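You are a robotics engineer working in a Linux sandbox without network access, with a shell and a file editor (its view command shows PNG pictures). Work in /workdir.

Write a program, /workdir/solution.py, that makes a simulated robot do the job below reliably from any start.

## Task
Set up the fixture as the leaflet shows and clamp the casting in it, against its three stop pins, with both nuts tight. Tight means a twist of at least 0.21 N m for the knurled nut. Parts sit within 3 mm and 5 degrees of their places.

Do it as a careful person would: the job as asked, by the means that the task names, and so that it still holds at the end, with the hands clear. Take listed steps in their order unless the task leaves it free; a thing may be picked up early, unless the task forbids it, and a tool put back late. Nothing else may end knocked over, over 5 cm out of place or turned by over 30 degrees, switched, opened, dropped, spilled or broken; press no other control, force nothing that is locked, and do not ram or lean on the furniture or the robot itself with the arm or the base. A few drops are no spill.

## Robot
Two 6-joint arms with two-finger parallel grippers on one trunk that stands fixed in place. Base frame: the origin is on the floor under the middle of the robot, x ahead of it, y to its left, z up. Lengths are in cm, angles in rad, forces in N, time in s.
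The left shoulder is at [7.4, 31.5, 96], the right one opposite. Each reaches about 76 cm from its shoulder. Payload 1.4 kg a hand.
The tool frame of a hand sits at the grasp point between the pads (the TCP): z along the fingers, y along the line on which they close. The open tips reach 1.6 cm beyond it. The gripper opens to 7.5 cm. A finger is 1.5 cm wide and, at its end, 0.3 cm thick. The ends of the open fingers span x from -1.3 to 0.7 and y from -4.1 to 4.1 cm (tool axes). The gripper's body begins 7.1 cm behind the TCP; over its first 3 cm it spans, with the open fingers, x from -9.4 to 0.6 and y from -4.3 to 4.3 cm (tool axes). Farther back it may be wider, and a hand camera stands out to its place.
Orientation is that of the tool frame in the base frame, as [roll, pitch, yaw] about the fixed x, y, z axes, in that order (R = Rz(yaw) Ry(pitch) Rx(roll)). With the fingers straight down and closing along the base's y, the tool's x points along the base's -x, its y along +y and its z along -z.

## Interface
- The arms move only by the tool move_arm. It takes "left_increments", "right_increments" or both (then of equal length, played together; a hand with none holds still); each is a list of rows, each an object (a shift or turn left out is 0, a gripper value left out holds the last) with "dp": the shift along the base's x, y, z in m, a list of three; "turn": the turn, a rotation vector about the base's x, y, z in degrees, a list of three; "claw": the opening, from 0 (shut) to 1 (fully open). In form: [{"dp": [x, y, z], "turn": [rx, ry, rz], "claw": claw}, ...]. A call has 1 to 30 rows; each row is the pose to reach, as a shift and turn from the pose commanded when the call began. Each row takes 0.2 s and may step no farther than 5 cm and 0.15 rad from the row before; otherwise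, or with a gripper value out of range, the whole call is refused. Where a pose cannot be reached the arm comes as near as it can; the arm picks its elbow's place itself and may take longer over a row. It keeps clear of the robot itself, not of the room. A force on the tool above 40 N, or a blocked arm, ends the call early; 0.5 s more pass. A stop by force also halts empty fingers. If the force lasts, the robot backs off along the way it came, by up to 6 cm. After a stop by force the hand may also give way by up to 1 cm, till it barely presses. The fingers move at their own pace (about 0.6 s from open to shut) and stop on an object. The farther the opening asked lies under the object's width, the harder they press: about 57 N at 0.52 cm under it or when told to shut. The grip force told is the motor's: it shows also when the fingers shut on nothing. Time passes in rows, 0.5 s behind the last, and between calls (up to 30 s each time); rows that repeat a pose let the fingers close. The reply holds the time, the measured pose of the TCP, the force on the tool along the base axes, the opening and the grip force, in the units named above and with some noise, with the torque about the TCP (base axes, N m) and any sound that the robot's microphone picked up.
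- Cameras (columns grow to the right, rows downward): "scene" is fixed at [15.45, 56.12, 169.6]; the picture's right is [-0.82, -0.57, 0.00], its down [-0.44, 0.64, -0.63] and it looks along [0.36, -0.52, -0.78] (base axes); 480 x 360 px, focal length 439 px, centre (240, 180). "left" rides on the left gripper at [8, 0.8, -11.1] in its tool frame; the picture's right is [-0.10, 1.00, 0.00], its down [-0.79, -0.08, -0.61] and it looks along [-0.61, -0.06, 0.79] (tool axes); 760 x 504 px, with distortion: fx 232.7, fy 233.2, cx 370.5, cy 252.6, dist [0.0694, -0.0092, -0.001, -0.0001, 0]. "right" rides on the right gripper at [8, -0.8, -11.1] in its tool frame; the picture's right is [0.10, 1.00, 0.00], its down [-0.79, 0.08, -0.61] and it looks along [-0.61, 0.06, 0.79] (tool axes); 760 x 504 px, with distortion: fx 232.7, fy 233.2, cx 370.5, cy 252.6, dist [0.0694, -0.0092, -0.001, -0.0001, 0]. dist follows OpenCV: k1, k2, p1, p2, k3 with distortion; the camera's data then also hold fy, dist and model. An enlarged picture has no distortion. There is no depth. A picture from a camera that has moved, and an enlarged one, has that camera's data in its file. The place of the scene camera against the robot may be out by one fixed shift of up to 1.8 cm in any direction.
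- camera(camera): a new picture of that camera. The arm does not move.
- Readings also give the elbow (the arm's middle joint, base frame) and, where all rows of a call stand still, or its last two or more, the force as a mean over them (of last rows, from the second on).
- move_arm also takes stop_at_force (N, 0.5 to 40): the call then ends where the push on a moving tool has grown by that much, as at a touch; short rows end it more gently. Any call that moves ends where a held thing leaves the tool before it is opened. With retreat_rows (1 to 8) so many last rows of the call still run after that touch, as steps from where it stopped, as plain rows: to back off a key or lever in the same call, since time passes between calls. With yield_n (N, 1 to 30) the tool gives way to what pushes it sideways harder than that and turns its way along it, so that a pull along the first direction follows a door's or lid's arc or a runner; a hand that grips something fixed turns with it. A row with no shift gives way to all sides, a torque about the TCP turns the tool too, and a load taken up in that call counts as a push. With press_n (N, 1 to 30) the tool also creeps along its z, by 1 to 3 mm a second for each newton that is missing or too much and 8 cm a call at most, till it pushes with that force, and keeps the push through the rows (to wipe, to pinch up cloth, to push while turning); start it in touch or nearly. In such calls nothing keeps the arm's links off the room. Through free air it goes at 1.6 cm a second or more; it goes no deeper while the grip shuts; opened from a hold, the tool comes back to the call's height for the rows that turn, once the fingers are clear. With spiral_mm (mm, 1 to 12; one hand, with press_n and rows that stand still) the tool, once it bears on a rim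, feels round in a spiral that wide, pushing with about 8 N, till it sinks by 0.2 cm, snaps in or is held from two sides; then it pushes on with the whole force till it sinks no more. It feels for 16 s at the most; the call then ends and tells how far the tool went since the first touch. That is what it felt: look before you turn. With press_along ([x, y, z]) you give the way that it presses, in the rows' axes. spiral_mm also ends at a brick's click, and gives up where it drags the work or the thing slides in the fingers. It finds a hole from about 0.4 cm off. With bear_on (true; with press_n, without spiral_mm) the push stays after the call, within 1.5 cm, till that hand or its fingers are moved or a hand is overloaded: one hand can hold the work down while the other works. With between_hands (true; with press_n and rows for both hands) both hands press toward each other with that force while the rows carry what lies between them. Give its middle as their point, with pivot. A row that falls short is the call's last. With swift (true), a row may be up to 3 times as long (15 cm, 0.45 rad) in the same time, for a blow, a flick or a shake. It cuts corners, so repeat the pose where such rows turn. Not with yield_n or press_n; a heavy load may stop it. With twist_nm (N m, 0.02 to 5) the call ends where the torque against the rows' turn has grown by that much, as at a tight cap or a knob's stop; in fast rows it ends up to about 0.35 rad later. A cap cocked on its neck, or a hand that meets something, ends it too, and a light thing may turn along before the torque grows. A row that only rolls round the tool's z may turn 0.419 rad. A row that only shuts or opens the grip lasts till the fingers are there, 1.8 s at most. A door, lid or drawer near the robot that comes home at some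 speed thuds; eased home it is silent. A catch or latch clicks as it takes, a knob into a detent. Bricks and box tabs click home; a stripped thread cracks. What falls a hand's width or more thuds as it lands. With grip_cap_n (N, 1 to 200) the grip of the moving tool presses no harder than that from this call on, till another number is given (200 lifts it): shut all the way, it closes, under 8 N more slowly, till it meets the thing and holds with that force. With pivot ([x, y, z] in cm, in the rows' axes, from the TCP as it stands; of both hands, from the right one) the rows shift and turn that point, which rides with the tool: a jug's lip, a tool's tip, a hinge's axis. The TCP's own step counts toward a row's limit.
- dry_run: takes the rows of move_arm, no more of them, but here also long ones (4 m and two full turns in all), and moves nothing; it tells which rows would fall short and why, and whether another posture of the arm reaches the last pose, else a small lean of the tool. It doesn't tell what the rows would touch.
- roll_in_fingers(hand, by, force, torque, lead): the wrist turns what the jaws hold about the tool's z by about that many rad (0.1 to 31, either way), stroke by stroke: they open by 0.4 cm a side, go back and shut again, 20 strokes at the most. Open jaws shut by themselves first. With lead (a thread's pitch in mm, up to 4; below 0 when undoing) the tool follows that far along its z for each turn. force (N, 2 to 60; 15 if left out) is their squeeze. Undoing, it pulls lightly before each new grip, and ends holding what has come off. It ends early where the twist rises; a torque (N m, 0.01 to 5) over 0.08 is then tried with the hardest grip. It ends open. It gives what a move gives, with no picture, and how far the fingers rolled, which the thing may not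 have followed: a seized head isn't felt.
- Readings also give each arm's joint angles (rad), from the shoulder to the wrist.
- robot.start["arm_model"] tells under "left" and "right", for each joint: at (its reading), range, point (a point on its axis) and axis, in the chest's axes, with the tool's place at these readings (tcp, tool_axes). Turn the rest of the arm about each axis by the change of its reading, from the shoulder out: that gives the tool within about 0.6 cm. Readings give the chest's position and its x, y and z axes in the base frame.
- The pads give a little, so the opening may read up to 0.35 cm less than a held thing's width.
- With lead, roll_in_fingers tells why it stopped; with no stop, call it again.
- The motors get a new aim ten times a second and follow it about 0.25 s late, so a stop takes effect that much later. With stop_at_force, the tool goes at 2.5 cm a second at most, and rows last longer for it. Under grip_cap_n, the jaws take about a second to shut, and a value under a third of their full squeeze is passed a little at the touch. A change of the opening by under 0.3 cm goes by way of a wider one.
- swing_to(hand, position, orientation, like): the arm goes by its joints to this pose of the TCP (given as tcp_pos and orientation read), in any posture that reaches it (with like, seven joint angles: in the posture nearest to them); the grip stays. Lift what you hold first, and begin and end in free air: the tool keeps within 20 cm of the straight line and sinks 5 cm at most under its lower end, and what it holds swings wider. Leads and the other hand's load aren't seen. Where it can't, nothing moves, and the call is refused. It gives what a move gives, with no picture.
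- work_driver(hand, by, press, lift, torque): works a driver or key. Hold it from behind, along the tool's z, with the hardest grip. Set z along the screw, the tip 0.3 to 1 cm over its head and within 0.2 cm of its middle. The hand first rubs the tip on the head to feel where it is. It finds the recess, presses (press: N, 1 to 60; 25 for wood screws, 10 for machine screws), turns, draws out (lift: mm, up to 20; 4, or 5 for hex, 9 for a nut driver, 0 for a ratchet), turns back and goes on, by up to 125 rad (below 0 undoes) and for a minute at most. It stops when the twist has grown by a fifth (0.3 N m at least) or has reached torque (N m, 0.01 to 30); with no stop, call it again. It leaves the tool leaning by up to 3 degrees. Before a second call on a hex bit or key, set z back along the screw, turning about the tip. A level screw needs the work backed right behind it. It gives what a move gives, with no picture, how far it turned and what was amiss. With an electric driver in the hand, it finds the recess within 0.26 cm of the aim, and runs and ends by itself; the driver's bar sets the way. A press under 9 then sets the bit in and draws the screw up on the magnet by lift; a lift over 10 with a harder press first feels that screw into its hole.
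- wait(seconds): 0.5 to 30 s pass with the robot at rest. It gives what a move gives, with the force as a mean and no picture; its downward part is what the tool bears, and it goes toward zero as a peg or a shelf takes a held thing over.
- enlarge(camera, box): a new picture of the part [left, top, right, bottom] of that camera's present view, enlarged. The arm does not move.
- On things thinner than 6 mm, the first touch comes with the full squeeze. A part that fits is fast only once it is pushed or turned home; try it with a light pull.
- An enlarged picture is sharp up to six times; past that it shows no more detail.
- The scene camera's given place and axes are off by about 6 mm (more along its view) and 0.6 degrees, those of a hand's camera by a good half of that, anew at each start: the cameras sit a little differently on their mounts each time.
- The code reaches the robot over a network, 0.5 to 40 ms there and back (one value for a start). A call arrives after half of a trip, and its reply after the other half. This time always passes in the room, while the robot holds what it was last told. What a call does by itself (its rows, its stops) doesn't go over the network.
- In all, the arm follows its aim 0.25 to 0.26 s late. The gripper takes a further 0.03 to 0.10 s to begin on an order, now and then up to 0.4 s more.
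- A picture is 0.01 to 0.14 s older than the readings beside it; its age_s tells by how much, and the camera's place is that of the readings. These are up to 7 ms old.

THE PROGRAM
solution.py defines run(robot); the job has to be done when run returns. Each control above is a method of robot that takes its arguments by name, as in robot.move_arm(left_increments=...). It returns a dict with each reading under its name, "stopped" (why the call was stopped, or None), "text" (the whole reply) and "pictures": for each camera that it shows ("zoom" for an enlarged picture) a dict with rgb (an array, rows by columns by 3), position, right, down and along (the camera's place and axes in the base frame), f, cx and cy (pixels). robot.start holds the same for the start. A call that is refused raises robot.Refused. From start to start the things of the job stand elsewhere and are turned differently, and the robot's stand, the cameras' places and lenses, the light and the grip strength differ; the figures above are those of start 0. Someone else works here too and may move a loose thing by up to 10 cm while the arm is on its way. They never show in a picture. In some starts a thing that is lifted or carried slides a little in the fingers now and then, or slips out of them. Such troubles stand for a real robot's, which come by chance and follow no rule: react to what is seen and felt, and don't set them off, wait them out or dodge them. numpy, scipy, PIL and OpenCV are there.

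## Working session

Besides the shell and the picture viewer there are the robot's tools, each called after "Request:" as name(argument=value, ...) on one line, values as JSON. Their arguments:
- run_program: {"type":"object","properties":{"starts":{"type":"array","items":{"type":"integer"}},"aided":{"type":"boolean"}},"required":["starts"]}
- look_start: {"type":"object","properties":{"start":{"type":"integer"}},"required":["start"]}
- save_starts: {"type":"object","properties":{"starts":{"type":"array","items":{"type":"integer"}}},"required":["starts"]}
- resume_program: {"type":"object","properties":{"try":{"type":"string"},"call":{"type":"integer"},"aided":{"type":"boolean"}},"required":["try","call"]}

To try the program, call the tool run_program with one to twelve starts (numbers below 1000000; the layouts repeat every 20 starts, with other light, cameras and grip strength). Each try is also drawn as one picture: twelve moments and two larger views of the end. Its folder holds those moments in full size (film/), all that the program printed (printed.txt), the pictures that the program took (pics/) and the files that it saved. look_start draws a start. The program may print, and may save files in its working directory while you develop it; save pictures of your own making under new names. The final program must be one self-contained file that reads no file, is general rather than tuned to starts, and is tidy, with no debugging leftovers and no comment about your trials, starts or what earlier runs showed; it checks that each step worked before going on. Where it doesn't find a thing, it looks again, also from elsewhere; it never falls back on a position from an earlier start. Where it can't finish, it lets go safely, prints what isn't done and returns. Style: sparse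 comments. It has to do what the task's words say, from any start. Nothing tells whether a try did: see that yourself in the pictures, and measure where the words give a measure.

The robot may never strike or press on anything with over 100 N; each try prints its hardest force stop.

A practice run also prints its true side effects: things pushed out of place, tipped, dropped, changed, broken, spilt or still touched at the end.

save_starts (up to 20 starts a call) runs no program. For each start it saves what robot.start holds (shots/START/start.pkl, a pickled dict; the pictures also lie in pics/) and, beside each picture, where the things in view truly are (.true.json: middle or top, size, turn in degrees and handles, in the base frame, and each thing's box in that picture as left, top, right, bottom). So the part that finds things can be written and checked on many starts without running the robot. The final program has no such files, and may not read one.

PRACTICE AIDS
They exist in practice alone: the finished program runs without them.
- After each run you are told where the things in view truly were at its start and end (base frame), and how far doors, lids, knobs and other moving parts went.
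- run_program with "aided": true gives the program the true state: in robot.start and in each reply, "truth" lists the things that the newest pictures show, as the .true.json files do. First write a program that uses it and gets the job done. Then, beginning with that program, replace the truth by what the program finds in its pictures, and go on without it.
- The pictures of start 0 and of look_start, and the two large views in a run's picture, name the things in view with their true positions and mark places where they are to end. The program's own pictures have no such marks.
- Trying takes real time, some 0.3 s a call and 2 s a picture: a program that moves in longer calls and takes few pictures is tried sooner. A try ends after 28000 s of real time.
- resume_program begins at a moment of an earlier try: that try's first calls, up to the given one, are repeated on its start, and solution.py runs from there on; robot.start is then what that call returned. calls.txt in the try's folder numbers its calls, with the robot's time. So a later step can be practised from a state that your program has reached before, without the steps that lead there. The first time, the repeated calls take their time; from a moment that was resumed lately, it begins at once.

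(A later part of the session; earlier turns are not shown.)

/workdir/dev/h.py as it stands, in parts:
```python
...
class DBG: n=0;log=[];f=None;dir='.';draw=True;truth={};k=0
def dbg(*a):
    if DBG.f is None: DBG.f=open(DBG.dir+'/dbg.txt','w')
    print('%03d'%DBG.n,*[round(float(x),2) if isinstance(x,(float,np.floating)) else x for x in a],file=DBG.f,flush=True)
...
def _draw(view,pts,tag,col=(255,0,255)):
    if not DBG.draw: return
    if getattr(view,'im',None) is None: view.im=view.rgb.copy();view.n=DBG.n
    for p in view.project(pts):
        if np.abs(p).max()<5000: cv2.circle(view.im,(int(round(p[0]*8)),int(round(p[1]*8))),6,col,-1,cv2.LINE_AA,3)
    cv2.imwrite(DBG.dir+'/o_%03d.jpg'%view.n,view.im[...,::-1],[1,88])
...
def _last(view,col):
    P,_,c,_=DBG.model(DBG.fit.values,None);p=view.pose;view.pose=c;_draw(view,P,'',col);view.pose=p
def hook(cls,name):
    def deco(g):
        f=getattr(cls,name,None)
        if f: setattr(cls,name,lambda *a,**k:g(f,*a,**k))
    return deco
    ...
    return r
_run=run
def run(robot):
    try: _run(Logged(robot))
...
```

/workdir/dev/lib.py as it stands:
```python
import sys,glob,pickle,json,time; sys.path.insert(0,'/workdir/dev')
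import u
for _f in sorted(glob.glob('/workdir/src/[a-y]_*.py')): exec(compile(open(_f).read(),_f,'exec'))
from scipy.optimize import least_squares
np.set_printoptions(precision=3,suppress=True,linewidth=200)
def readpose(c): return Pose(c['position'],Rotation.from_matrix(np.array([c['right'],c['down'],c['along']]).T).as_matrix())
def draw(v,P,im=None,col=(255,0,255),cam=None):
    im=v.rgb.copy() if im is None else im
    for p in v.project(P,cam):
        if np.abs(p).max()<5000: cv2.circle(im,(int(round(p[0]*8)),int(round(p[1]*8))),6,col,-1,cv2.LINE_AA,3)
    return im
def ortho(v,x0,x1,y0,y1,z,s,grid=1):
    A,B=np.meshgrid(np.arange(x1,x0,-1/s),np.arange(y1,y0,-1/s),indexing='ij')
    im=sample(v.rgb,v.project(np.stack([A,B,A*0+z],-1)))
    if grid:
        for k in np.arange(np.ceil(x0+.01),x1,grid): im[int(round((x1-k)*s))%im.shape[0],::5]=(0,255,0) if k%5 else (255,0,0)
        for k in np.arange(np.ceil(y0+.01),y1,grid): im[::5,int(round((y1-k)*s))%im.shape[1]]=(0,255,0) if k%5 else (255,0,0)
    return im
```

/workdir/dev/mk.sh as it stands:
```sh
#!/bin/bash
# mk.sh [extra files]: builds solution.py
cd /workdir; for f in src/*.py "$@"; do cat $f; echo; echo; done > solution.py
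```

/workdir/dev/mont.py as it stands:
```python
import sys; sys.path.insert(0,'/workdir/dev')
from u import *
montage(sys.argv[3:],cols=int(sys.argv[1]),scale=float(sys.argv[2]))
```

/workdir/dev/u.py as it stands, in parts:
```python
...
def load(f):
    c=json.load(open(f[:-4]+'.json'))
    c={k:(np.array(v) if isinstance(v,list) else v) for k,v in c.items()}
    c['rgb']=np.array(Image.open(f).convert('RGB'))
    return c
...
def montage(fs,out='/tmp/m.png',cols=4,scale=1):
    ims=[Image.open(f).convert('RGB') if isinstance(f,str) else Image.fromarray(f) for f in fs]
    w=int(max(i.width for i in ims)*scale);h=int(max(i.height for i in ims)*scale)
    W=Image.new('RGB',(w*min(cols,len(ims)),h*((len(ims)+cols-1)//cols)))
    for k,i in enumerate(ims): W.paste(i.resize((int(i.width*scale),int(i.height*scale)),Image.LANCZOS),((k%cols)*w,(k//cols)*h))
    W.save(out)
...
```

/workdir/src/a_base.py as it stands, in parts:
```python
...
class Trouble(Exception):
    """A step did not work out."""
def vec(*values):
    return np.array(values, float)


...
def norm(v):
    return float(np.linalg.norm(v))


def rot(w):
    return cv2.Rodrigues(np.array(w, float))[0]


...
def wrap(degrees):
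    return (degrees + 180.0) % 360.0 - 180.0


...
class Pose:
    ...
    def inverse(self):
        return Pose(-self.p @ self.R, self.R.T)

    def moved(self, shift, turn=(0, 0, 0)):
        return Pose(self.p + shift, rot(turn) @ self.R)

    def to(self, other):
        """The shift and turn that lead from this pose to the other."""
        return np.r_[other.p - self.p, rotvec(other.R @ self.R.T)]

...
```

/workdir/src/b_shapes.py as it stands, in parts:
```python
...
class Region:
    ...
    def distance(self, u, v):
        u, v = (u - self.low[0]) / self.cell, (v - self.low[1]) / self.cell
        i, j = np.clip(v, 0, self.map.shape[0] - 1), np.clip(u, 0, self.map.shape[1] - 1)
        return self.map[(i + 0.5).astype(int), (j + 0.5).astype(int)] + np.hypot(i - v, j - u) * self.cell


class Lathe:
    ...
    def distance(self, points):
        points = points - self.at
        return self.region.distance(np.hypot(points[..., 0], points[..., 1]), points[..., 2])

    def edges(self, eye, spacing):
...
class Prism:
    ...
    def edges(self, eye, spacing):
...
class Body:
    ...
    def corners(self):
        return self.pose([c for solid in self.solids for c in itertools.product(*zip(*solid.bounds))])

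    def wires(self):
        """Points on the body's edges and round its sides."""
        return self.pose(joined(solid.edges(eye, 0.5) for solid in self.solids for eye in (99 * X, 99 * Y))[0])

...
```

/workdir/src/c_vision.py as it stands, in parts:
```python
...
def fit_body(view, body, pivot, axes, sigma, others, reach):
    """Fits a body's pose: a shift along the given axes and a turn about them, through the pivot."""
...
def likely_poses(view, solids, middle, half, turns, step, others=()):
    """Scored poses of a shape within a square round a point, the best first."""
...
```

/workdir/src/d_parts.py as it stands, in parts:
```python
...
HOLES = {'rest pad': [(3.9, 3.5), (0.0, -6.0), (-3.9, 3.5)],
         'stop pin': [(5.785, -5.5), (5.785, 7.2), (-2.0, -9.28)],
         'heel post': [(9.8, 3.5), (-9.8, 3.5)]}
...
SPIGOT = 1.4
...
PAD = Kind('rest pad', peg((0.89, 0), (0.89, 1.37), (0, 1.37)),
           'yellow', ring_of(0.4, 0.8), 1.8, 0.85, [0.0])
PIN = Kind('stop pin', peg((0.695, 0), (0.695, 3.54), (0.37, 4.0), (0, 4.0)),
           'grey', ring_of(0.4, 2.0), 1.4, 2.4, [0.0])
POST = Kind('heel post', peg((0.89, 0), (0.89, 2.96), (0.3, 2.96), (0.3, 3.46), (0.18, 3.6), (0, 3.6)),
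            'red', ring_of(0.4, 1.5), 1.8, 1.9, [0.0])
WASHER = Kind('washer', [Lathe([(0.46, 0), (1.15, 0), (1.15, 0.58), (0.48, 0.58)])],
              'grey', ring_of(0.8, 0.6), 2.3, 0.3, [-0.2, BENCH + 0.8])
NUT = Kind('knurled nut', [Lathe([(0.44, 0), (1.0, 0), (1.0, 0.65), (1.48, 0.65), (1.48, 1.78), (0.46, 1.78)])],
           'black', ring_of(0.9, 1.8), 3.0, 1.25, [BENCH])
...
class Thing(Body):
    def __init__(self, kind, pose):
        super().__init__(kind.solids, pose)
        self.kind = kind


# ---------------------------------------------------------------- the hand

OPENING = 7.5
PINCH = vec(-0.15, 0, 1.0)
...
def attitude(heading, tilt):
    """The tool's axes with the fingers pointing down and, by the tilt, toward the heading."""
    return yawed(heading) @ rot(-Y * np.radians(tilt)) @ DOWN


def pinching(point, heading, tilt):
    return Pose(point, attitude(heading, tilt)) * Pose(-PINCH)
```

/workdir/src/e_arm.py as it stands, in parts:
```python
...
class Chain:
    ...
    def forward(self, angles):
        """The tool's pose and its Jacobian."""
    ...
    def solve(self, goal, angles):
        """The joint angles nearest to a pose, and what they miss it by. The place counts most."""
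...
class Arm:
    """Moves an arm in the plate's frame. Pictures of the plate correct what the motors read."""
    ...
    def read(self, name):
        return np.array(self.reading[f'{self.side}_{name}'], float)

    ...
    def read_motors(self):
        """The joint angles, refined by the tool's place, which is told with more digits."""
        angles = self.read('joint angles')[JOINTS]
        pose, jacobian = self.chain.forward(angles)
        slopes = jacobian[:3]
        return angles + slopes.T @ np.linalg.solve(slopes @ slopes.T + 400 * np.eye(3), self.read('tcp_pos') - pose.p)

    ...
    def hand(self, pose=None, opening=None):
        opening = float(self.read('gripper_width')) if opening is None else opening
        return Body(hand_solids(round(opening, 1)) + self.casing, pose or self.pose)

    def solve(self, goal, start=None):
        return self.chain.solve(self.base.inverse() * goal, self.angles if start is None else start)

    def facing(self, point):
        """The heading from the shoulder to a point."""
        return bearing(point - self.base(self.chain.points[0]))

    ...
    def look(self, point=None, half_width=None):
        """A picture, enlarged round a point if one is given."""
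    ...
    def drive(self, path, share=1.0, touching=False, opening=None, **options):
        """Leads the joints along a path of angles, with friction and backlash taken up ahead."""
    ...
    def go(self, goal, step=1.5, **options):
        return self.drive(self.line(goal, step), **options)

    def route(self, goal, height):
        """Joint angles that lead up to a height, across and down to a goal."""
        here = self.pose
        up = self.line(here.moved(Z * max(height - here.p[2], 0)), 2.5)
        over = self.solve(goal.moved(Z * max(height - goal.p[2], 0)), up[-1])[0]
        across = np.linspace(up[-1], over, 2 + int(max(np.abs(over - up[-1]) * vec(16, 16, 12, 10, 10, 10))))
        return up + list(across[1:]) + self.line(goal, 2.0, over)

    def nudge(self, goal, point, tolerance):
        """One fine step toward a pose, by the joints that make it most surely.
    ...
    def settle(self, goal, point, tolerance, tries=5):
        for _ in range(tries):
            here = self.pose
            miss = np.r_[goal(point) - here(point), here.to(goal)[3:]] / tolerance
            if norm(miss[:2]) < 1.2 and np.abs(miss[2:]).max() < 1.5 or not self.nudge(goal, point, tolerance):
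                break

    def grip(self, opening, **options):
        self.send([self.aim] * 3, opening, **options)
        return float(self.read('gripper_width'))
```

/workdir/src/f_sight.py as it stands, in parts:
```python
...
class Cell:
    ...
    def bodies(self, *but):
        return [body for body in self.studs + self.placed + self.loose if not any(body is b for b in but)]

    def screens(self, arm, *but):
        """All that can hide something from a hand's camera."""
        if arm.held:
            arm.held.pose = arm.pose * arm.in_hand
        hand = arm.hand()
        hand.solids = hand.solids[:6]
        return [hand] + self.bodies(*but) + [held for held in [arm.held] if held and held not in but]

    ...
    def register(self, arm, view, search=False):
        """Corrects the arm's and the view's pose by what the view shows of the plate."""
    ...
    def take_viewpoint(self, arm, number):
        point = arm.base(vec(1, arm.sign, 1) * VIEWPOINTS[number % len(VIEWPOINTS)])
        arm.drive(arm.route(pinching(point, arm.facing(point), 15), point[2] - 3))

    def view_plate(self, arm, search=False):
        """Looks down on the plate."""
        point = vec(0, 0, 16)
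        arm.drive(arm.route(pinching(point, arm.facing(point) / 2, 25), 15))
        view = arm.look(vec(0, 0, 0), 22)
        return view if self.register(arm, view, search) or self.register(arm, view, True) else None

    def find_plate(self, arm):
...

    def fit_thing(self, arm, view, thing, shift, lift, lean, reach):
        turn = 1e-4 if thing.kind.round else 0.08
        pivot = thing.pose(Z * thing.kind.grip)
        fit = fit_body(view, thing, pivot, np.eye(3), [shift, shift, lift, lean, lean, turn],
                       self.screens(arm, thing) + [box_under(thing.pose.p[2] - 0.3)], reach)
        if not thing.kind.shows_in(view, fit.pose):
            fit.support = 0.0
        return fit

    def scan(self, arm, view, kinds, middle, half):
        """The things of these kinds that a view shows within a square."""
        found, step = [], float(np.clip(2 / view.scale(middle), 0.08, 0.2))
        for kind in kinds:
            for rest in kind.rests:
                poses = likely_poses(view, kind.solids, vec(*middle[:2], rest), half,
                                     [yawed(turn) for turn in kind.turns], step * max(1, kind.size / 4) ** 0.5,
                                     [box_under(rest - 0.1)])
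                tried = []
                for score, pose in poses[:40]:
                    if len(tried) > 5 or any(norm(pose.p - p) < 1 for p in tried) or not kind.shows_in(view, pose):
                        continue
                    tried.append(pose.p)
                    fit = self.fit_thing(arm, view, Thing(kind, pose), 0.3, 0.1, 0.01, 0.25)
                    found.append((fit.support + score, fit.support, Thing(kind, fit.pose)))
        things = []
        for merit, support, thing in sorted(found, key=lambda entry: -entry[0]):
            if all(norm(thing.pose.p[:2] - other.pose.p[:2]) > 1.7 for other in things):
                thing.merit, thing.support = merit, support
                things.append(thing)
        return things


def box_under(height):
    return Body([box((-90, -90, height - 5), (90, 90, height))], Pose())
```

```bash
cd /workdir; python - <<'E'
s=open('src/f_sight.py').read()
s=s.replace('''        things = []
        for merit, support, thing in sorted(found, key=lambda entry: -entry[0]):
            if all(norm(thing.pose.p[:2] - other.pose.p[:2]) > 1.7 for other in things):
                thing.merit, thing.support = merit, support
                things.append(thing)
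        return things
''','''        things = []
        for merit, support, thing in sorted(found, key=lambda entry: -entry[0]):
            if merit > 0.95 and not any(thing.overlaps(other) for other in things):
                thing.merit, thing.support = merit, support
                things.append(thing)
        return things

    def survey(self, arm, kinds, number=0):
        """Notes the loose things on an arm's side of the plate."""
        self.take_viewpoint(arm, number)
        self.register(arm, arm.look(vec(0, 0, 0), 20))
        middle = vec(-2, 30 * arm.sign, -1)
        self.loose = [thing for thing in self.loose if thing.kind not in kinds]
        self.loose += self.scan(arm, arm.look(middle, 21), kinds, middle, 17)

    def find_again(self, arm, thing, within):
        """Measures a loose thing from close by. Tells whether it is still there."""
        kind = thing.kind
        middle = thing.corners().mean(0)
        view = arm.look(middle, kind.size * 0.7 + within + 1.5)
        poses = [thing.pose]
        if within > 0.5:
            poses = [pose for _, pose in likely_poses(view, kind.solids, thing.pose.p, within, [thing.pose.R], 0.08,
                                                      [box_under(thing.pose.p[2] - 0.1)])[:3]]
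        fits = [self.fit_thing(arm, view, Thing(kind, pose), 0.5, 0.4, 0.025, 0.25, thing) for pose in poses]
        best = max(fits, key=lambda fit: fit.support, default=None)
        if best is None or best.support < 0.5:
            return False
        thing.pose = best.pose
        return True

    def fit_held(self, arm, view):
        """Measures how the held thing sits in the fingers."""
        thing, tool = arm.held, arm.pose
        thing.pose = tool * arm.in_hand
        fit = fit_body(view, thing, tool(PINCH), tool.R, [0.25, 0.1, 0.25, 0.02, 0.06, 0.02], self.screens(arm, thing), 0.3)
        if fit.support > 0.5:
            thing.pose, arm.in_hand = fit.pose, tool.inverse() * fit.pose
        return fit.support > 0.5
''')
s=s.replace("def fit_thing(self, arm, view, thing, shift, lift, lean, reach):","def fit_thing(self, arm, view, thing, shift, lift, lean, reach, *but):")
s=s.replace("self.screens(arm, thing) + [box_under(thing.pose.p[2] - 0.3)], reach)","self.screens(arm, thing, *but) + [box_under(thing.pose.p[2] - 0.2)], reach)")
s=s.replace("arm.look(vec(0, 0, 0), 22)","arm.look(vec(-2, 0, 0), 26)")
open('src/f_sight.py','w').write(s)
s=open('src/d_parts.py').read()
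s=s.replace('''        self.kind = kind
''','''        self.kind = kind

    def overlaps(self, other):
        return min(a.distance(b.pose(b.kind.spots)).min() for a, b in ((self, other), (other, self))) < 0.15
''')
open('src/d_parts.py','w').write(s)
E
cat > src/g_hands.py <<'E'
# ---------------------------------------------------------------- picking and placing

CARRY = 13.0
FINE = np.r_[0.03, 0.03, 0.1, np.radians([0.8, 0.8, 1.0])]
ROUGH = np.r_[0.07, 0.07, 0.07, np.radians([1.2, 1.2, 1.5])]


class Handler(Cell):
    def room(self, arm, pose, opening, obstacles):
        """The gap between the hand at a pose and some points."""
        return arm.hand(pose, opening).distance(obstacles).min()

    def obstacles(self, point, *but):
        return np.vstack([body.wires() for body in self.bodies(*but) if norm(body.pose.p - point) < 24] + [point - 50 * Z])

    def best_heading(self, arm, point, headings, tilt, opening, obstacles):
        """The heading that leaves the most reach and room for a grip at a point, with its merit."""
        options, angles = [], arm.solve(pinching(point, arm.facing(point), 40))[0]
        for heading in headings:
            pose = pinching(point, heading, tilt)
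            low, miss = arm.solve(pose, angles)
            if miss < 0.05:
                miss += arm.solve(pose.moved(5 * Z), low)[1]
            merit = -5 * miss - 0.003 * abs(wrap(heading - arm.facing(point))) - max(0, 0.6 - low[2])
            options.append((merit + (min(self.room(arm, pose, opening, obstacles), 1.0) if miss < 0.2 else -1), heading))
        return max(options)

    def plan(self, arm, thing, seat):
        """The fingers' tilt, and their headings at the thing and at its seat."""
        kind, ends, plans = thing.kind, [], []
        for pose in (thing.pose, seat):
            point = pose(Z * kind.grip)
            headings = arm.facing(point) + np.arange(-45, 46, 15) if kind.round else [pose.yaw]
            ends.append((point, headings, self.obstacles(point, thing)))
        for tilt in range(8, 47, 3):
            (first, taking), (last, putting) = (
                self.best_heading(arm, point, headings, tilt, kind.width + 1.6, obstacles)
                for point, headings, obstacles in ends)
            plans.append((min(first, last) - 0.004 * tilt, tilt, taking, putting))
            if min(first, last) > 0.85:
                break
        return max(plans)[1:]

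    def pick(self, arm, thing, heading, tilt):
        kind, yaw = thing.kind, thing.pose.yaw

        def grasp(lift):
            turn = 0 if kind.round else thing.pose.yaw - yaw
            return pinching(thing.pose(Z * kind.grip) + lift * Z, heading + turn, tilt)

        arm.drive(arm.route(grasp(kind.high - kind.grip + 2.5), CARRY), opening=min(kind.width + 2.0, OPENING))
        if not self.find_again(arm, thing, 1.8):
            return False
        arm.go(grasp(kind.high - kind.grip + 1.0))
        arm.go(grasp(0.5))
        if not self.find_again(arm, thing, 0.4):
            return False
        arm.settle(grasp(0), PINCH, ROUGH)
        in_hand = arm.pose.inverse() * thing.pose
        width = arm.grip(0)
        if abs(width - kind.width + 0.15) > 0.5:
            arm.grip(kind.width + 2.0)
            return False
        arm.held, arm.in_hand = thing, in_hand.moved(-Y * in_hand(Z * kind.grip)[1])
        self.loose.remove(thing)
        arm.go(arm.pose.moved(2.5 * Z), 0.6, touching=True)
        return True

    def carrying(self, arm, seat, heading, tilt):
        """The tool's pose that has the held thing at a seat."""
        if not arm.held.kind.round:
            return seat * arm.in_hand.inverse()
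        axes = attitude(heading, tilt)
        axes = rot(np.cross(axes @ arm.in_hand.R[:, 2], Z)) @ axes
        return Pose(seat.p - axes @ arm.in_hand.p, axes)

    def line_up(self, arm, seat, heading, tilt, lift):
        """Brings the held thing to a height over its seat, by eye."""
        kind = arm.held.kind
        for _ in range(5):
            tip = arm.in_hand(Z * kind.low)
            view = arm.look(arm.pose(arm.in_hand(Z * (kind.low + kind.high) / 2)) - 0.5 * Z, kind.size * 0.6 + 3.5)
            seen = self.register(arm, view)
            if not self.fit_held(arm, view):
                raise Trouble(f'the {kind.name} is not seen in the fingers')
            goal = self.carrying(arm, seat.moved(lift * Z), heading, tilt)
            tip = arm.in_hand(Z * kind.low)
            if seen and norm((goal(tip) - arm.pose(tip))[:2]) < 0.06 and arm.pose(tip)[2] < goal(tip)[2] + 0.3:
                return
            arm.settle(goal, tip, FINE)

    def insert(self, arm, seat, heading, tilt, entry):
        """Lowers the held thing to its seat. It meets its hole or stud at the entry's height over that."""
        thing = arm.held

        def goal(lift):
            return self.carrying(arm, seat.moved(lift * Z), heading, tilt)

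        arm.drive(arm.route(goal(entry + 2.2), CARRY))
        view = arm.look(arm.pose(PINCH), 13)
        self.register(arm, view)
        self.fit_held(arm, view)
        arm.go(goal(entry + 0.7), 0.7)
        self.line_up(arm, seat, heading, tilt, entry + 0.3)
        tip = arm.in_hand(Z * thing.kind.low)
        arm.nudge(goal(entry - 0.3), tip, FINE)
        arm.go(goal(-0.2), 0.4, touching=True)
        return (arm.pose * arm.in_hand).p[2] - seat.p[2]

    def let_go(self, arm):
        thing = arm.held
        thing.pose = arm.pose * arm.in_hand
        arm.grip(thing.kind.width + 1.2)
        arm.held = None
        arm.go(arm.pose.moved(3 * Z), 1.0)
        return thing
E
cat > dev/x1.py <<'E'
def run(robot):
    c=Handler(robot);arm=c.left
    for a in (c.right,c.left): c.take_viewpoint(a,0)
    c.find_plate(arm);c.survey(arm,[PAD,PIN,POST,WASHER,NUT])
    for kind in (PAD,PIN,POST):
        for x,y in HOLES[kind.name]:
            seat=Pose((x,y,0));thing=min((t for t in c.loose if t.kind is kind),key=lambda t:t.pose.p[0])
            t=time.time();tilt,h0,h1=c.plan(arm,thing,seat);dbg('PLAN',kind.name,x,y,tilt,h0,h1,time.time()-t)
            if not c.pick(arm,thing,h0,tilt): dbg('pick failed');return
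            dbg('left',c.insert(arm,seat,h1,tilt,SPIGOT))
            arm.look(seat.p+Z,5)
            c.let_go(arm);thing.pose=seat;c.placed.append(thing)
            v=arm.look(seat.p+Z,9);c.register(arm,v);f=c.fit_thing(arm,v,thing,.2,.3,.05,.3);dbg('END',f.support,seat.to(f.pose)*D)
    c.view_plate(arm)
E
python - <<'E'
s=open('/workdir/dev/h.py').read()
s=s.replace("_run=run\n",'''@hook(Cell,'find_again')
def _(f,c,arm,thing,*a,**k):
    p=thing.pose;r=f(c,arm,thing,*a,**k);dbg(' again',thing.kind.name,r,DBG.fit.support,p.to(thing.pose)*D);_draw(DBG.view,thing.pose(thing.edges(DBG.view.pose.p,.12)[0]),'');return r
@hook(Cell,'fit_held')
def _(f,c,arm,view,*a,**k):
    p=arm.in_hand;r=f(c,arm,view,*a,**k);dbg(' held',r,DBG.fit.support,DBG.fit.count,p.to(arm.in_hand)*D,'at',arm.held.pose(Z*arm.held.kind.low),arm.held.pose.lean);_last(view,(255,0,255));return r
@hook(Arm,'look')
def _(f,arm,*a,**k):
    DBG.view=f(arm,*a,**k);return DBG.view
@hook(Arm,'nudge')
def _(f,arm,goal,pt,*a,**k):
    p=arm.pose;r=f(arm,goal,pt,*a,**k);dbg('  nudge',goal(pt)-p(pt),'->',goal(pt)-arm.pose(pt),(arm.pose.to(goal)*D)[3:].round(1));return r
@hook(Arm,'go')
def _(f,arm,goal,*a,**k):
    r=f(arm,goal,*a,**k);dbg('  go',arm.pose.to(goal)*D,'F',arm.read('wrist_force'));return r
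@hook(Arm,'grip')
def _(f,arm,o,*a,**k):
    p=arm.pose;r=f(arm,o,*a,**k);dbg('  grip',o,r,arm.read('finger_force'),p.to(arm.pose)*D);return r
_run=run
''')
open('/workdir/dev/h.py','w').write(s)
E
dev/mk.sh dev/x1.py dev/h.py
```

```text
(no output)
```

Request:
run_program(starts=[0])

```text
start 0: the program ran to its end; ended at 404 s after 293 calls; force stops 0; side effects: fx heel1 on the floor; picture: runs/010_start0/film.png
truly, at the start (base frame, cm): rest pad middle [53.3, 31.7, 76.0], turned -90.0 degrees; rest pad middle [53.3, 22.7, 76.0], turned -90.0 degrees; rest pad middle [58.7, 27.2, 76.0], turned -90.0 degrees; stop pin middle [58.7, 31.7, 77.3], turned -90.0 degrees; stop pin middle [58.8, 18.3, 77.3], turned -90.0 degrees; stop pin middle [53.3, 18.3, 77.3], turned -90.0 degrees; heel post middle [53.3, 27.2, 77.1], turned -90.0 degrees; heel post middle [58.7, 22.8, 77.1], turned -90.0 degrees; master casting middle [46.4, -25.6, 76.3], turned -85.0 degrees; strap clamp middle [56.1, -38.3, 76.2], turned -96.0 degrees; thick washer middle [53.4, 39.5, 76.1], turned -90.0 degrees; strap clamp middle [55.5, -43.6, 76.2], turned -93.0 degrees; thick washer middle [58.6, 39.5, 76.1], turned -90.0 degrees; knurled nut middle [44.8, 31.2, 74.9], turned -106.0 degrees; knurled nut middle [40.6, 16.6, 74.9], turned -86.0 degrees
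truly, at the end (base frame, cm): rest pad middle [54.2, 2.8, 76.9], turned -72.0 degrees; rest pad middle [52.0, -6.0, 76.0], turned -123.0 degrees; rest pad middle [48.7, 3.4, 77.4], turned -88.0 degrees; stop pin middle [56.7, 9.5, 76.7], turned -155.0 degrees; stop pin middle [50.9, -9.9, 78.7], turned -120.0 degrees; stop pin middle [57.8, -5.5, 77.3], turned -97.0 degrees; heel post middle [62.6, 2.9, 78.5], turned -96.0 degrees; heel post middle [98.7, 6.0, 0.9], turned -81.0 degrees; master casting middle [46.4, -25.6, 76.3], turned -85.0 degrees; strap clamp middle [56.1, -38.3, 76.2], turned -96.0 degrees; thick washer middle [53.4, 39.5, 76.1], turned -90.0 degrees; strap clamp middle [55.5, -43.6, 76.2], turned -93.0 degrees; thick washer middle [58.6, 39.5, 76.1], turned -90.0 degrees; knurled nut middle [44.8, 31.2, 74.9], turned -106.0 degrees; knurled nut middle [40.6, 16.6, 74.9], turned -86.0 degrees; leaflet middle [81.2, -5.2, 87.3], turned -84.0 degrees
```

```bash
cd /workdir; cut -c1-170 runs/010_start0/dbg.txt | head -90
```

```text
004  cal l True 0.91 122 [ 0.11  0.48 -0.37 -0.27  0.06  0.09]
007  reg l True 0.93 487 [-0.69  2.58 -0.14 -0.38 -0.31  3.25]
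009  reg l True 0.71 593 [-1.07 -0.41  0.41 -1.38 -0.87  0.11]
010  scan 4.14 rest pad [ 1.27 22.82  0.  ] -0 s1.00 m1.83; rest pad [ 1.26 31.83  0.01] 0 s0.98 m1.79; rest pad [ 6.75 27.33  0.01] 0 s0.98 m1.78; knurled nut [-7.19 31.
010 PLAN rest pad 3.9 3.5 23 1.62 1.92 1.29
012  again rest pad True 0.0 [-0.08 -0.25 -0.03 -0.54 -0.1   0.  ]
013   go [ 0.05 -0.14  0.13 -0.03 -0.4   0.12] F [0.1 0.7 1.8]
014   go [-0.    0.13 -0.05  0.1   0.18  0.16] F [0.4 0.8 1.3]
015  again rest pad True 0.76 [-0.09  0.18  0.04  0.53  0.5   0.  ]
016   nudge [-0.09  0.31 -0.51] -> [-0.02  0.15 -0.01] [-1.1  0.   0. ]
017   nudge [-0.02  0.15 -0.01] -> [-0.    0.16  0.03] [-1.1 -0.  -0.3]
018   nudge [-0.    0.16  0.03] -> [0.01 0.13 0.03] [-1.3 -0.  -0.3]
019   nudge [0.01 0.13 0.03] -> [0.01 0.14 0.03] [-1.3 -0.  -0.5]
020   nudge [0.01 0.14 0.03] -> [0.01 0.1  0.02] [-1.6 -0.  -0.6]
021   grip 0 1.64 57.0 [ 0.04  0.16  0.02  0.75 -0.1   0.22]
022   go [-0.01  0.01  0.17  0.02 -0.12  0.  ] F [-0.6  0.  -2.6]
024  reg l True 0.93 296 [ 0.16  0.16 -0.13  0.56 -0.11 -0.18]
024  held True 0.71 51 [-0.04  0.04  0.02 -0.21  0.45  0.09] at [4.18 3.24 2.69] 0.85
025   go [ 0.63 -0.32  0.09 -0.81 -1.37  0.18] F [ 4.8 -2.9 -0.6]
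026  reg l True 0.62 157 [ 0.01  0.07 -0.04  0.02  0.04  0.1 ]
026  held True 0.69 85 [ 0.01 -0.05 -0.05 -0.59  1.2   0.28] at [3.15 3.9  0.61] 3.01
027   nudge [ 0.75 -0.4  -0.31] -> [-0.49  0.14  0.18] [-0.1 -1.1 -0.6]
028   nudge [-0.49  0.14  0.18] -> [ 0.12 -0.19  0.22] [-0.7 -2.4 -0.5]
029   nudge [ 0.12 -0.19  0.22] -> [ 0.31 -0.15  0.22] [-0.5 -2.8 -0.5]
030   nudge [ 0.31 -0.15  0.22] -> [-0.33  0.22 -0.75] [ 0.2 -1.7 -0.1]
031   nudge [-0.33  0.22 -0.75] -> [-0.04  0.02  0.29] [-0.3 -2.2  0.3]
032  reg l True 0.6 154 [ 0.09 -0.01  0.06 -0.06 -0.21  0.05]
032  held True 0.54 67 [ 0.06  0.   -0.07 -0.27  0.87  0.13] at [3.94 3.47 0.12] 2.91
033   nudge [-0.04  0.03 -0.42] -> [-0.06  0.03 -0.39] [-0.4 -2.8 -0.2]
034   go [-0.09  0.03 -1.68  0.06  0.47  0.05] F [ 5.  -3.1  7.9]
034 left 1.49
036   grip 3.0 3.05 0.1 [ 0.02 -0.01  0.1  -0.03 -0.06  0.  ]
037   go [ 0.39 -0.27  1.84 -0.9  -1.44  0.07] F [-2.8  1.5 -1.1]
038  reg l True 0.77 432 [-0.06  0.04 -0.14  0.1   0.14  0.03]
038 END 0.27 [-0.    0.06 -0.04  0.71  0.12  0.  ]
038 PLAN rest pad 0.0 -6.0 26 -9.12 -38.11 1.52
040  again rest pad True 0.0 [-0.15 -0.09 -0.18 -0.01 -0.64 -0.  ]
041   go [ 0.11 -0.07  0.18  0.04 -0.4  -0.1 ] F [ 1.2 -0.6  1.7]
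042   go [ 0.01 -0.06 -0.07 -0.03 -0.08 -0.11] F [0.9 0.5 1.8]
043  again rest pad True 0.77 [ 0.06  0.16 -0.02 -0.36 -0.32  0.  ]
044   nudge [ 0.07  0.11 -0.59] -> [ 0.07  0.04 -0.  ] [-0.3 -0.2 -0. ]
045   grip 0 1.67 57.2 [ 0.07  0.02 -0.02  0.12 -0.2  -0.06]
046   go [ 0.04 -0.05  0.13 -0.25 -0.58 -0.08] F [-0.7 -0.9 -1.8]
048  reg l True 0.91 290 [ 0.07  0.14 -0.03  0.1   0.05 -0.12]
048  held True 0.73 57 [-0.06  0.01  0.08  0.05  1.92 -0.02] at [ 0.16 -6.1   2.2 ] 1.76
049   go [-0.02  0.04  0.5   0.06  0.04 -0.01] F [ 6.1 -5.1 -0.4]
050  reg l True 0.69 225 [ 0.01  0.03 -0.06  0.06  0.08  0.06]
050  held True 0.63 85 [ 0.16 -0.05 -0.22  0.52  1.57 -0.25] at [-0.23 -5.89  0.26] 1.71
051   nudge [ 0.23 -0.11  0.04] -> [ 0.02  0.01 -0.02] [-0.4 -1.   0.4]
052  reg l True 0.68 226 [-0.   -0.01  0.01 -0.02  0.01  0.  ]
052  held True 0.6 80 [-0.01  0.    0.01 -0.09 -0.25  0.05] at [-0.   -6.03  0.32] 0.83
053   nudge [ 0.    0.03 -0.62] -> [ 0.16 -0.01 -0.27] [-0.5 -1.   0.7]
054   go [ 0.07 -0.04 -1.56  0.14 -0.07  0.26] F [-1.1  0.   3.3]
054 left 1.37
056   grip 3.0 2.98 0.1 [ 0.59 -0.36  0.22 -0.85 -1.49  0.13]
057   go [ 0.68 -0.54  1.68 -1.65 -1.96  0.27] F [ 7.1 -6.  -1.4]
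058  reg l True 0.93 329 [0.01 0.03 0.   0.   0.04 0.03]
058 END 0.79 [-0.16  0.12  0.12 -0.54  0.87  0.  ]
058 PLAN rest pad -3.9 3.5 14 -3.33 -2.27 0.75
060  again rest pad True 0.0 [-0.24  0.1  -0.31  0.55  0.11  0.  ]
061   go [-0.27  0.02 -0.04 -0.29  0.67 -0.08] F [ 2.2 -0.7  1.3]
062   go [ 0.05 -0.11 -0.12  0.03  0.01 -0.1 ] F [ 3.8 -1.6  0.6]
063  again rest pad True 0.81 [ 0.05  0.18  0.02 -0.18 -0.59 -0.  ]
064   nudge [ 0.1   0.08 -0.6 ] -> [ 0.14 -0.01  0.01] [ 0.  -0.1 -0.1]
065   nudge [ 0.14 -0.01  0.01] -> [ 0.19 -0.03  0.15] [-0.  -0.4 -0.1]
066   nudge [ 0.19 -0.03  0.15] -> [-0.06 -0.01  0.13] [0.  0.1 0.2]
067   nudge [-0.06 -0.01  0.13] -> [ 0.02 -0.01  0.02] [ 0.  -0.4  0.1]
068   grip 0 1.68 56.8 [ 0.    0.02 -0.   -0.05 -0.01  0.15]
069   go [ 0.26 -0.03  0.93 -0.05 -0.82 -0.02] F [-1.5  0.2 -1.8]
071  reg l True 0.8 445 [-0.03 -0.29  0.16 -0.11 -0.16  0.08]
071  held True 0.83 24 [-0.07 -0.   -0.02 -0.05 -1.5   0.01] at [-3.99  3.08  2.29] 1.52
072   go [ 0.1  -0.09  0.43 -0.16 -0.31 -0.01] F [-5.1  2.9  0.2]
073  reg l False 0.42 95 [0. 0. 0. 0. 0. 0.]
073  held True 0.52 34 [ 0.12  0.09 -0.01 -0.26  2.79  0.04] at [-4.2   3.7   0.26] 3.14
074   nudge [ 0.3  -0.2   0.04] -> [-0.06  0.04 -0.04] [-0.1 -2.5 -0.2]
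075   nudge [-0.06  0.04 -0.04] -> [-0.09  0.03 -0.04] [-0.2 -2.5  0.1]
076   nudge [-0.09  0.03 -0.04] -> [ 0.04  0.   -0.01] [-0.2 -2.8 -0.1]
077   nudge [ 0.04  0.   -0.01] -> [-0.06  0.03  0.02] [-0.1 -2.7  0.3]
078   nudge [-0.06  0.03  0.02] -> [ 0.04 -0.06  0.11] [-0.2 -2.9  0.3]
079  reg l False 0.46 103 [0. 0. 0. 0. 0. 0.]
079  held True 0.63 40 [ 0.02  0.   -0.05  0.11  1.61 -0.03] at [-4.02  3.56  0.24] 4.53
080   nudge [ 0.12 -0.06  0.06] -> [ 0.18 -0.12  0.06] [-0.3 -4.7 -0.2]
081   nudge [ 0.18 -0.12  0.06] -> [ 0.03 -0.03  0.07] [-0.1 -4.4 -0.3]
082   nudge [ 0.03 -0.03  0.07] -> [-0.09  0.03 -0.04] [ 0.  -4.2 -0.3]
083   nudge [-0.09  0.03 -0.04] -> [ 0.04 -0.06 -0.04] [-0.2 -4.5 -0.3]
084   nudge [ 0.04 -0.06 -0.04] -> [-0.   -0.   -0.11] [-0.  -4.4 -0.7]
085  reg l False 0.53 119 [0. 0. 0. 0. 0. 0.]
085  held True 0.61 37 [-0.   -0.01 -0.02 -0.21  0.22  0.06] at [-3.9   3.5   0.43] 4.64
086   nudge [ 0.   -0.   -0.13] -> [-0.02 -0.02 -0.12] [-0.3 -4.6 -0.6]
087   nudge [-0.02 -0.02 -0.12] -> [-0.01 -0.02 -0.12] [-0.3 -4.6 -0.7]
```

```bash
cd /workdir; d=runs/010_start0; python dev/mont.py 3 .66 $d/o_015.jpg $d/o_024.jpg $d/o_032.jpg $d/o_052.jpg $d/o_085.jpg $d/o_038.jpg
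cat > dev/jl.py <<'E'
# jl.py run a b: per call joint motion and lead (deg)
exec(open('/workdir/dev/lib.py').read())
def joints(run,side='left'):
    start,log=pickle.load(open(run+'/log.pkl','rb'))
    class R: pass
    R.start=start;a=Arm(R,side,Pose());aim=a.chain.forward(a.aim)[0];q=a.aim.copy();out=[];a.chain.low-=.3;a.chain.high+=.3
    for n,(name,k,r) in enumerate(log):
        if name!='move_arm' or side+'_increments' not in k: continue
        Q=[]
        for row in k[side+'_increments']:
            g=aim.moved(np.array(row['dp'])*100,np.radians(row['turn']));q=a.chain.solve(g,q)[0];Q.append(q)
        aim=g;a.reading=r;out.append((n+1,np.array(Q),a.read_motors(),a.read('wrist_force'),a.read('torque'),r['t']))
    return a,out
if __name__=='__main__':
    a,o=joints(sys.argv[1],sys.argv[4] if len(sys.argv)>4 else 'left');np.set_printoptions(precision=2,formatter={'float':lambda x:'%6.2f'%x})
    for p,c in zip(o,o[1:]):
        if int(sys.argv[2])<=c[0]<=int(sys.argv[3]): print('%3d'%c[0],'mv',np.degrees(c[2]-p[2]),'lead',np.degrees(c[1][-1]-c[2]),'elb %.2f'%c[2][2],len(c[1]))
E
python dev/jl.py $d 11 60
```

```text
 11 mv [ -6.36  27.37  -1.38 -33.07   1.41   2.07] lead [  0.29   1.00   0.16  -0.44   0.42   0.32] elb 1.55 13
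 13 mv [  0.11   1.89   0.52  -2.29   0.10   0.22] lead [  0.66   0.66   0.54  -0.87   0.50   0.60] elb 1.56 2
 14 mv [  0.50   0.62   1.20  -2.40  -0.03   0.30] lead [  0.53   0.84   0.30  -0.63   0.60   0.59] elb 1.58 2
 16 mv [  0.26   0.56   0.28  -0.71   1.21  -0.12] lead [  0.27   0.87   0.20  -0.46   0.37  -0.20] elb 1.59 3
 17 mv [  0.07   0.04   0.00   0.01   0.25   0.40] lead [  0.20   0.83   0.22  -0.47   0.62   0.31] elb 1.59 3
 18 mv [  0.04  -0.00   0.01   0.01   0.16  -0.11] lead [  0.17   0.83   0.21  -0.49   0.90  -0.21] elb 1.59 3
 19 mv [  0.02   0.00   0.00   0.00   0.11   0.23] lead [  0.14   0.83   0.21  -0.53   1.17   0.17] elb 1.59 3
 20 mv [  0.05  -0.01  -0.00   0.00   0.29  -0.00] lead [  0.09   0.84   0.21  -0.62   1.23  -0.42] elb 1.59 3
 21 mv [  0.10   0.00   0.00  -0.11   0.81  -0.00] lead [ -0.01   0.83   0.21  -0.50   0.42  -0.41] elb 1.59 3
 22 mv [ -0.06  -2.49  -1.59   4.20  -0.02   0.01] lead [  0.05  -1.26  -0.58   0.48   0.44  -0.42] elb 1.56 7
 23 mv [ 31.28  28.72 -59.30  32.72  10.73  28.81] lead [  0.11   2.81  -3.46   1.43   0.23   0.29] elb 0.53 21
 25 mv [ -0.57  -0.84   5.99  -2.94  -0.59   0.29] lead [ -0.40  -0.12  -0.58   0.06  -0.38   0.43] elb 0.63 5
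 27 mv [ -0.26   2.76  -4.09  -0.57  -0.21   0.51] lead [ -0.20   0.18   0.68  -1.22  -0.18   0.27] elb 0.56 3
 28 mv [ -0.04  -0.04  -0.10   1.58  -0.19  -0.11] lead [ -0.15  -0.50   0.78   0.39  -0.37  -0.36] elb 0.56 3
 29 mv [  0.01  -0.15   0.23   0.20  -0.35   0.11] lead [ -0.16  -0.51   0.19   0.19  -0.31   0.20] elb 0.56 3
 30 mv [ -0.03   0.49  -2.95   1.01  -0.16  -0.34] lead [ -0.13  -1.26   2.81  -2.01  -0.15  -0.32] elb 0.51 3
 31 mv [  0.05  -0.33   2.92  -1.99  -0.01  -0.40] lead [ -0.17   1.87   0.33  -0.03  -0.13  -0.26] elb 0.56 3
 33 mv [ -0.01   0.18  -0.29   0.16   0.12   0.40] lead [ -0.16   1.83   1.24  -0.79   0.38   0.40] elb 0.56 3
 34 mv [  0.69  -7.00  14.69 -10.86   1.20  -0.29] lead [  0.17   1.17   2.03  -2.63   0.22  -0.20] elb 0.81 7
 36 mv [ -0.04  -0.07  -0.07   0.08   0.01   0.00] lead [  0.21   1.25   2.10  -2.71   0.21  -0.20] elb 0.81 3
 37 mv [ -0.30   0.25  -3.50   4.92   0.01  -0.12] lead [ -0.27  -0.36  -1.40   0.99   0.21  -0.09] elb 0.75 6
 39 mv [-20.89 -25.34  48.69 -27.98 -13.82 -28.99] lead [  0.19   0.93   0.33  -0.43   0.28   0.06] elb 1.60 23
 41 mv [ -0.26   1.21   1.29  -2.43  -0.12  -0.11] lead [ -0.18   0.70   0.40  -0.66  -0.26  -0.24] elb 1.62 3
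 42 mv [  0.35   0.90   0.51  -1.71   0.13  -0.00] lead [  0.29   0.77   0.49  -0.91   0.37  -0.27] elb 1.63 3
 44 mv [  0.00   0.79   0.08  -0.71   0.17  -0.17] lead [  0.29   0.77   0.55  -1.13   0.53  -0.27] elb 1.63 2
 45 mv [  0.01   0.04   0.04  -0.27   0.11  -0.11] lead [  0.28   0.72   0.51  -0.86   0.42  -0.16] elb 1.63 3
 46 mv [ -0.29  -2.45  -2.04   5.09   0.17  -0.00] lead [ -0.22  -1.04  -0.51  -0.04   0.24  -0.17] elb 1.60 7
 47 mv [ 29.49  32.19 -65.50  33.39  -0.01   0.40] lead [  0.10   0.17   0.23  -1.37   0.25   0.02] elb 0.46 22
 49 mv [  0.02  -5.66  16.32 -12.49  -0.06   0.00] lead [  0.08  -1.09   0.15  -0.44  -0.26  -0.35] elb 0.74 5
 51 mv [  0.01  -0.08   0.19  -0.69  -0.00  -0.51] lead [  0.07  -1.01  -0.04  -0.31  -0.26  -0.47] elb 0.74 2
 53 mv [  0.05   0.22   0.28  -0.15  -0.10  -0.29] lead [  0.01   0.67  -0.32  -0.62  -0.16  -0.42] elb 0.75 3
 54 mv [ -0.04  -1.89   4.09  -3.35   0.30   0.40] lead [  0.11   0.49   0.29  -2.71   0.74   0.25] elb 0.82 6
 56 mv [  0.01   0.00   0.01  -1.71   0.28   0.00] lead [  0.11   0.48   0.28  -1.00   0.45   0.25] elb 0.82 3
 57 mv [ -0.27  -0.26  -3.28   6.09  -0.06  -0.28] lead [ -0.26  -0.79  -0.69   0.18  -0.21  -0.15] elb 0.76 6
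 59 mv [-34.58   0.60  -4.29  16.77  -0.81   0.58] lead [  0.11   0.79   0.32  -0.68  -0.16   0.15] elb 0.69 20
```

View /tmp/m.png

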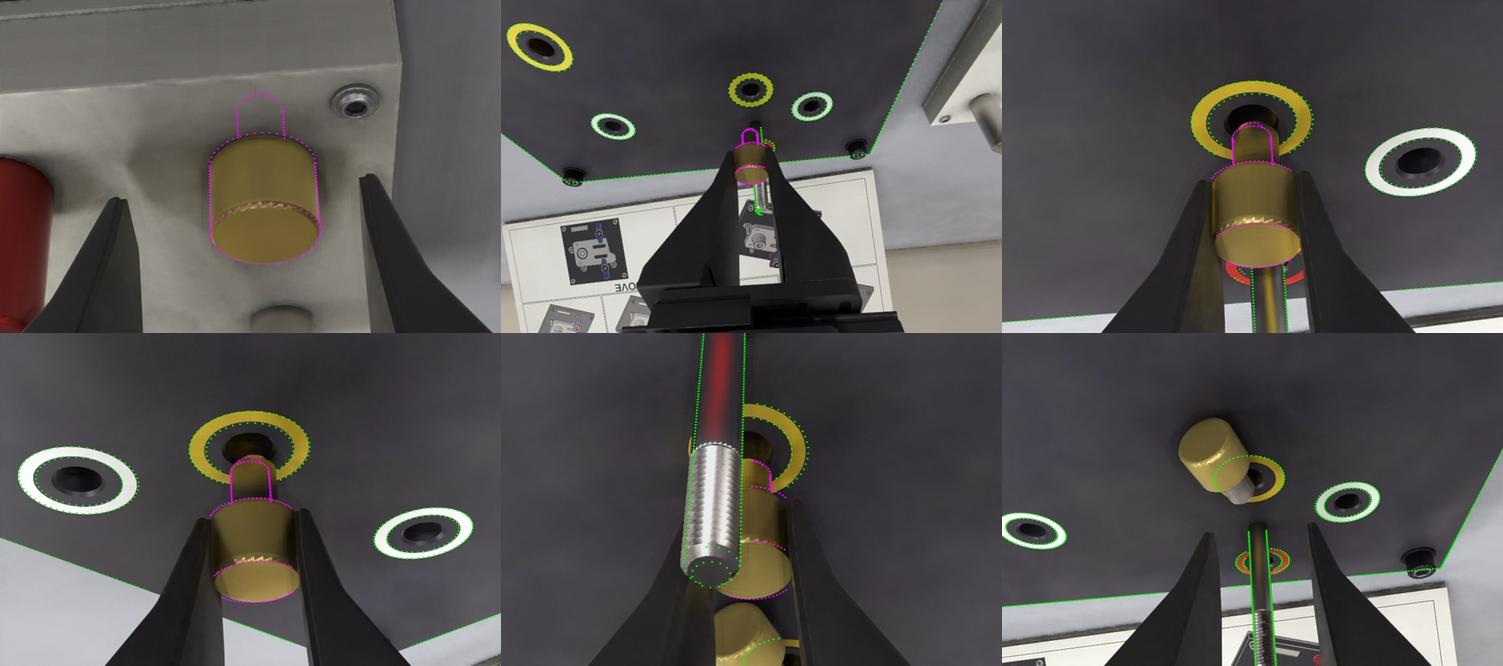

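```bash
cd /workdir; d=runs/010_start0; grep -n "PLAN\|left\|END" $d/dbg.txt | cut -d: -f2 | cut -c1-100 | tail -19
cat > dev/pic.py <<'E'
import sys,glob,os,pickle
sys.path.insert(0,'/workdir/dev')
def pics(d):
    start,log=pickle.load(open(d+'/log.pkl','rb'))
    P=sorted((f for f in glob.glob(d+'/pics/*.png') if '/000_' not in f),key=lambda f:int(os.path.basename(f).split('_')[0]))
    return dict(zip([n+1 for n,l in enumerate(log) if l[2].get('pictures')],P))
if __name__=='__main__':
    import u
    P=pics(sys.argv[1]);u.montage([P[int(n)] for n in sys.argv[4:]],cols=int(sys.argv[2]),scale=float(sys.argv[3]))
E
python - <<'E'
import sys;sys.path.insert(0,'/workdir/dev')
from pic import *;import u,numpy as np
P=pics('/workdir/runs/010_start0');print(list(P))
ims=[u.load(P[n])['rgb'] for n in (50,55,38)]
g=lambda im:(255*(im/255.)**.6).astype(np.uint8)
u.montage([g(ims[0][60:330,270:490]),g(ims[1][60:330,270:490]),g(ims[2][90:360,250:470])],cols=3,scale=2.3)
E
```

```text
058 END 0.79 [-0.16  0.12  0.12 -0.54  0.87  0.  ]
058 PLAN rest pad -3.9 3.5 14 -3.33 -2.27 0.75
104 left 1.52
108 END 0.5 [-0.02  0.06 -0.03  0.6  -0.34  0.  ]
108 PLAN stop pin 5.79 -5.5 38 -14.31 -19.52 2.78
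128 left 1.16
132 END 0.86 [-0.03  0.02  0.07  0.15 -0.06 -0.  ]
132 PLAN stop pin 5.79 7.2 26 1.45 -53.98 1.71
178 left 1.3
182 END 0.26 [-0.19  0.   -0.13 -0.06  1.94  0.  ]
182 PLAN stop pin -2.0 -9.28 29 -12.76 -41.64 1.76
208 left 1.47
212 END 0.39 [ 0.11  0.12 -0.13  0.06 -0.05  0.  ]
212 PLAN heel post 9.8 3.5 35 -3.66 -10.48 2.57
259 left 1.21
263 END 0.31 [-0.01  0.04  0.01  0.83  0.35 -0.  ]
263 PLAN heel post -9.8 3.5 14 -8.07 -6.12 0.78
287 left 1.37
291 END 0.0 [-0.11  0.03  0.02  2.44  0.93 -0.  ]
[4, 5, 7, 9, 10, 12, 15, 24, 26, 32, 35, 38, 40, 43, 48, 50, 52, 55, 58, 60, 63, 71, 73, 79, 85, 91, 97, 105, 108, 110, 113, 118, 120, 126, 129, 132, 134, 137, 145, 147, 153, 159, 165, 171, 179, 182, 184, 187, 192, 194, 200, 206, 209, 212, 214, 217, 226, 228, 234, 240, 246, 252, 260, 263, 265, 268, 277, 279, 285, 288, 291, 293]
```

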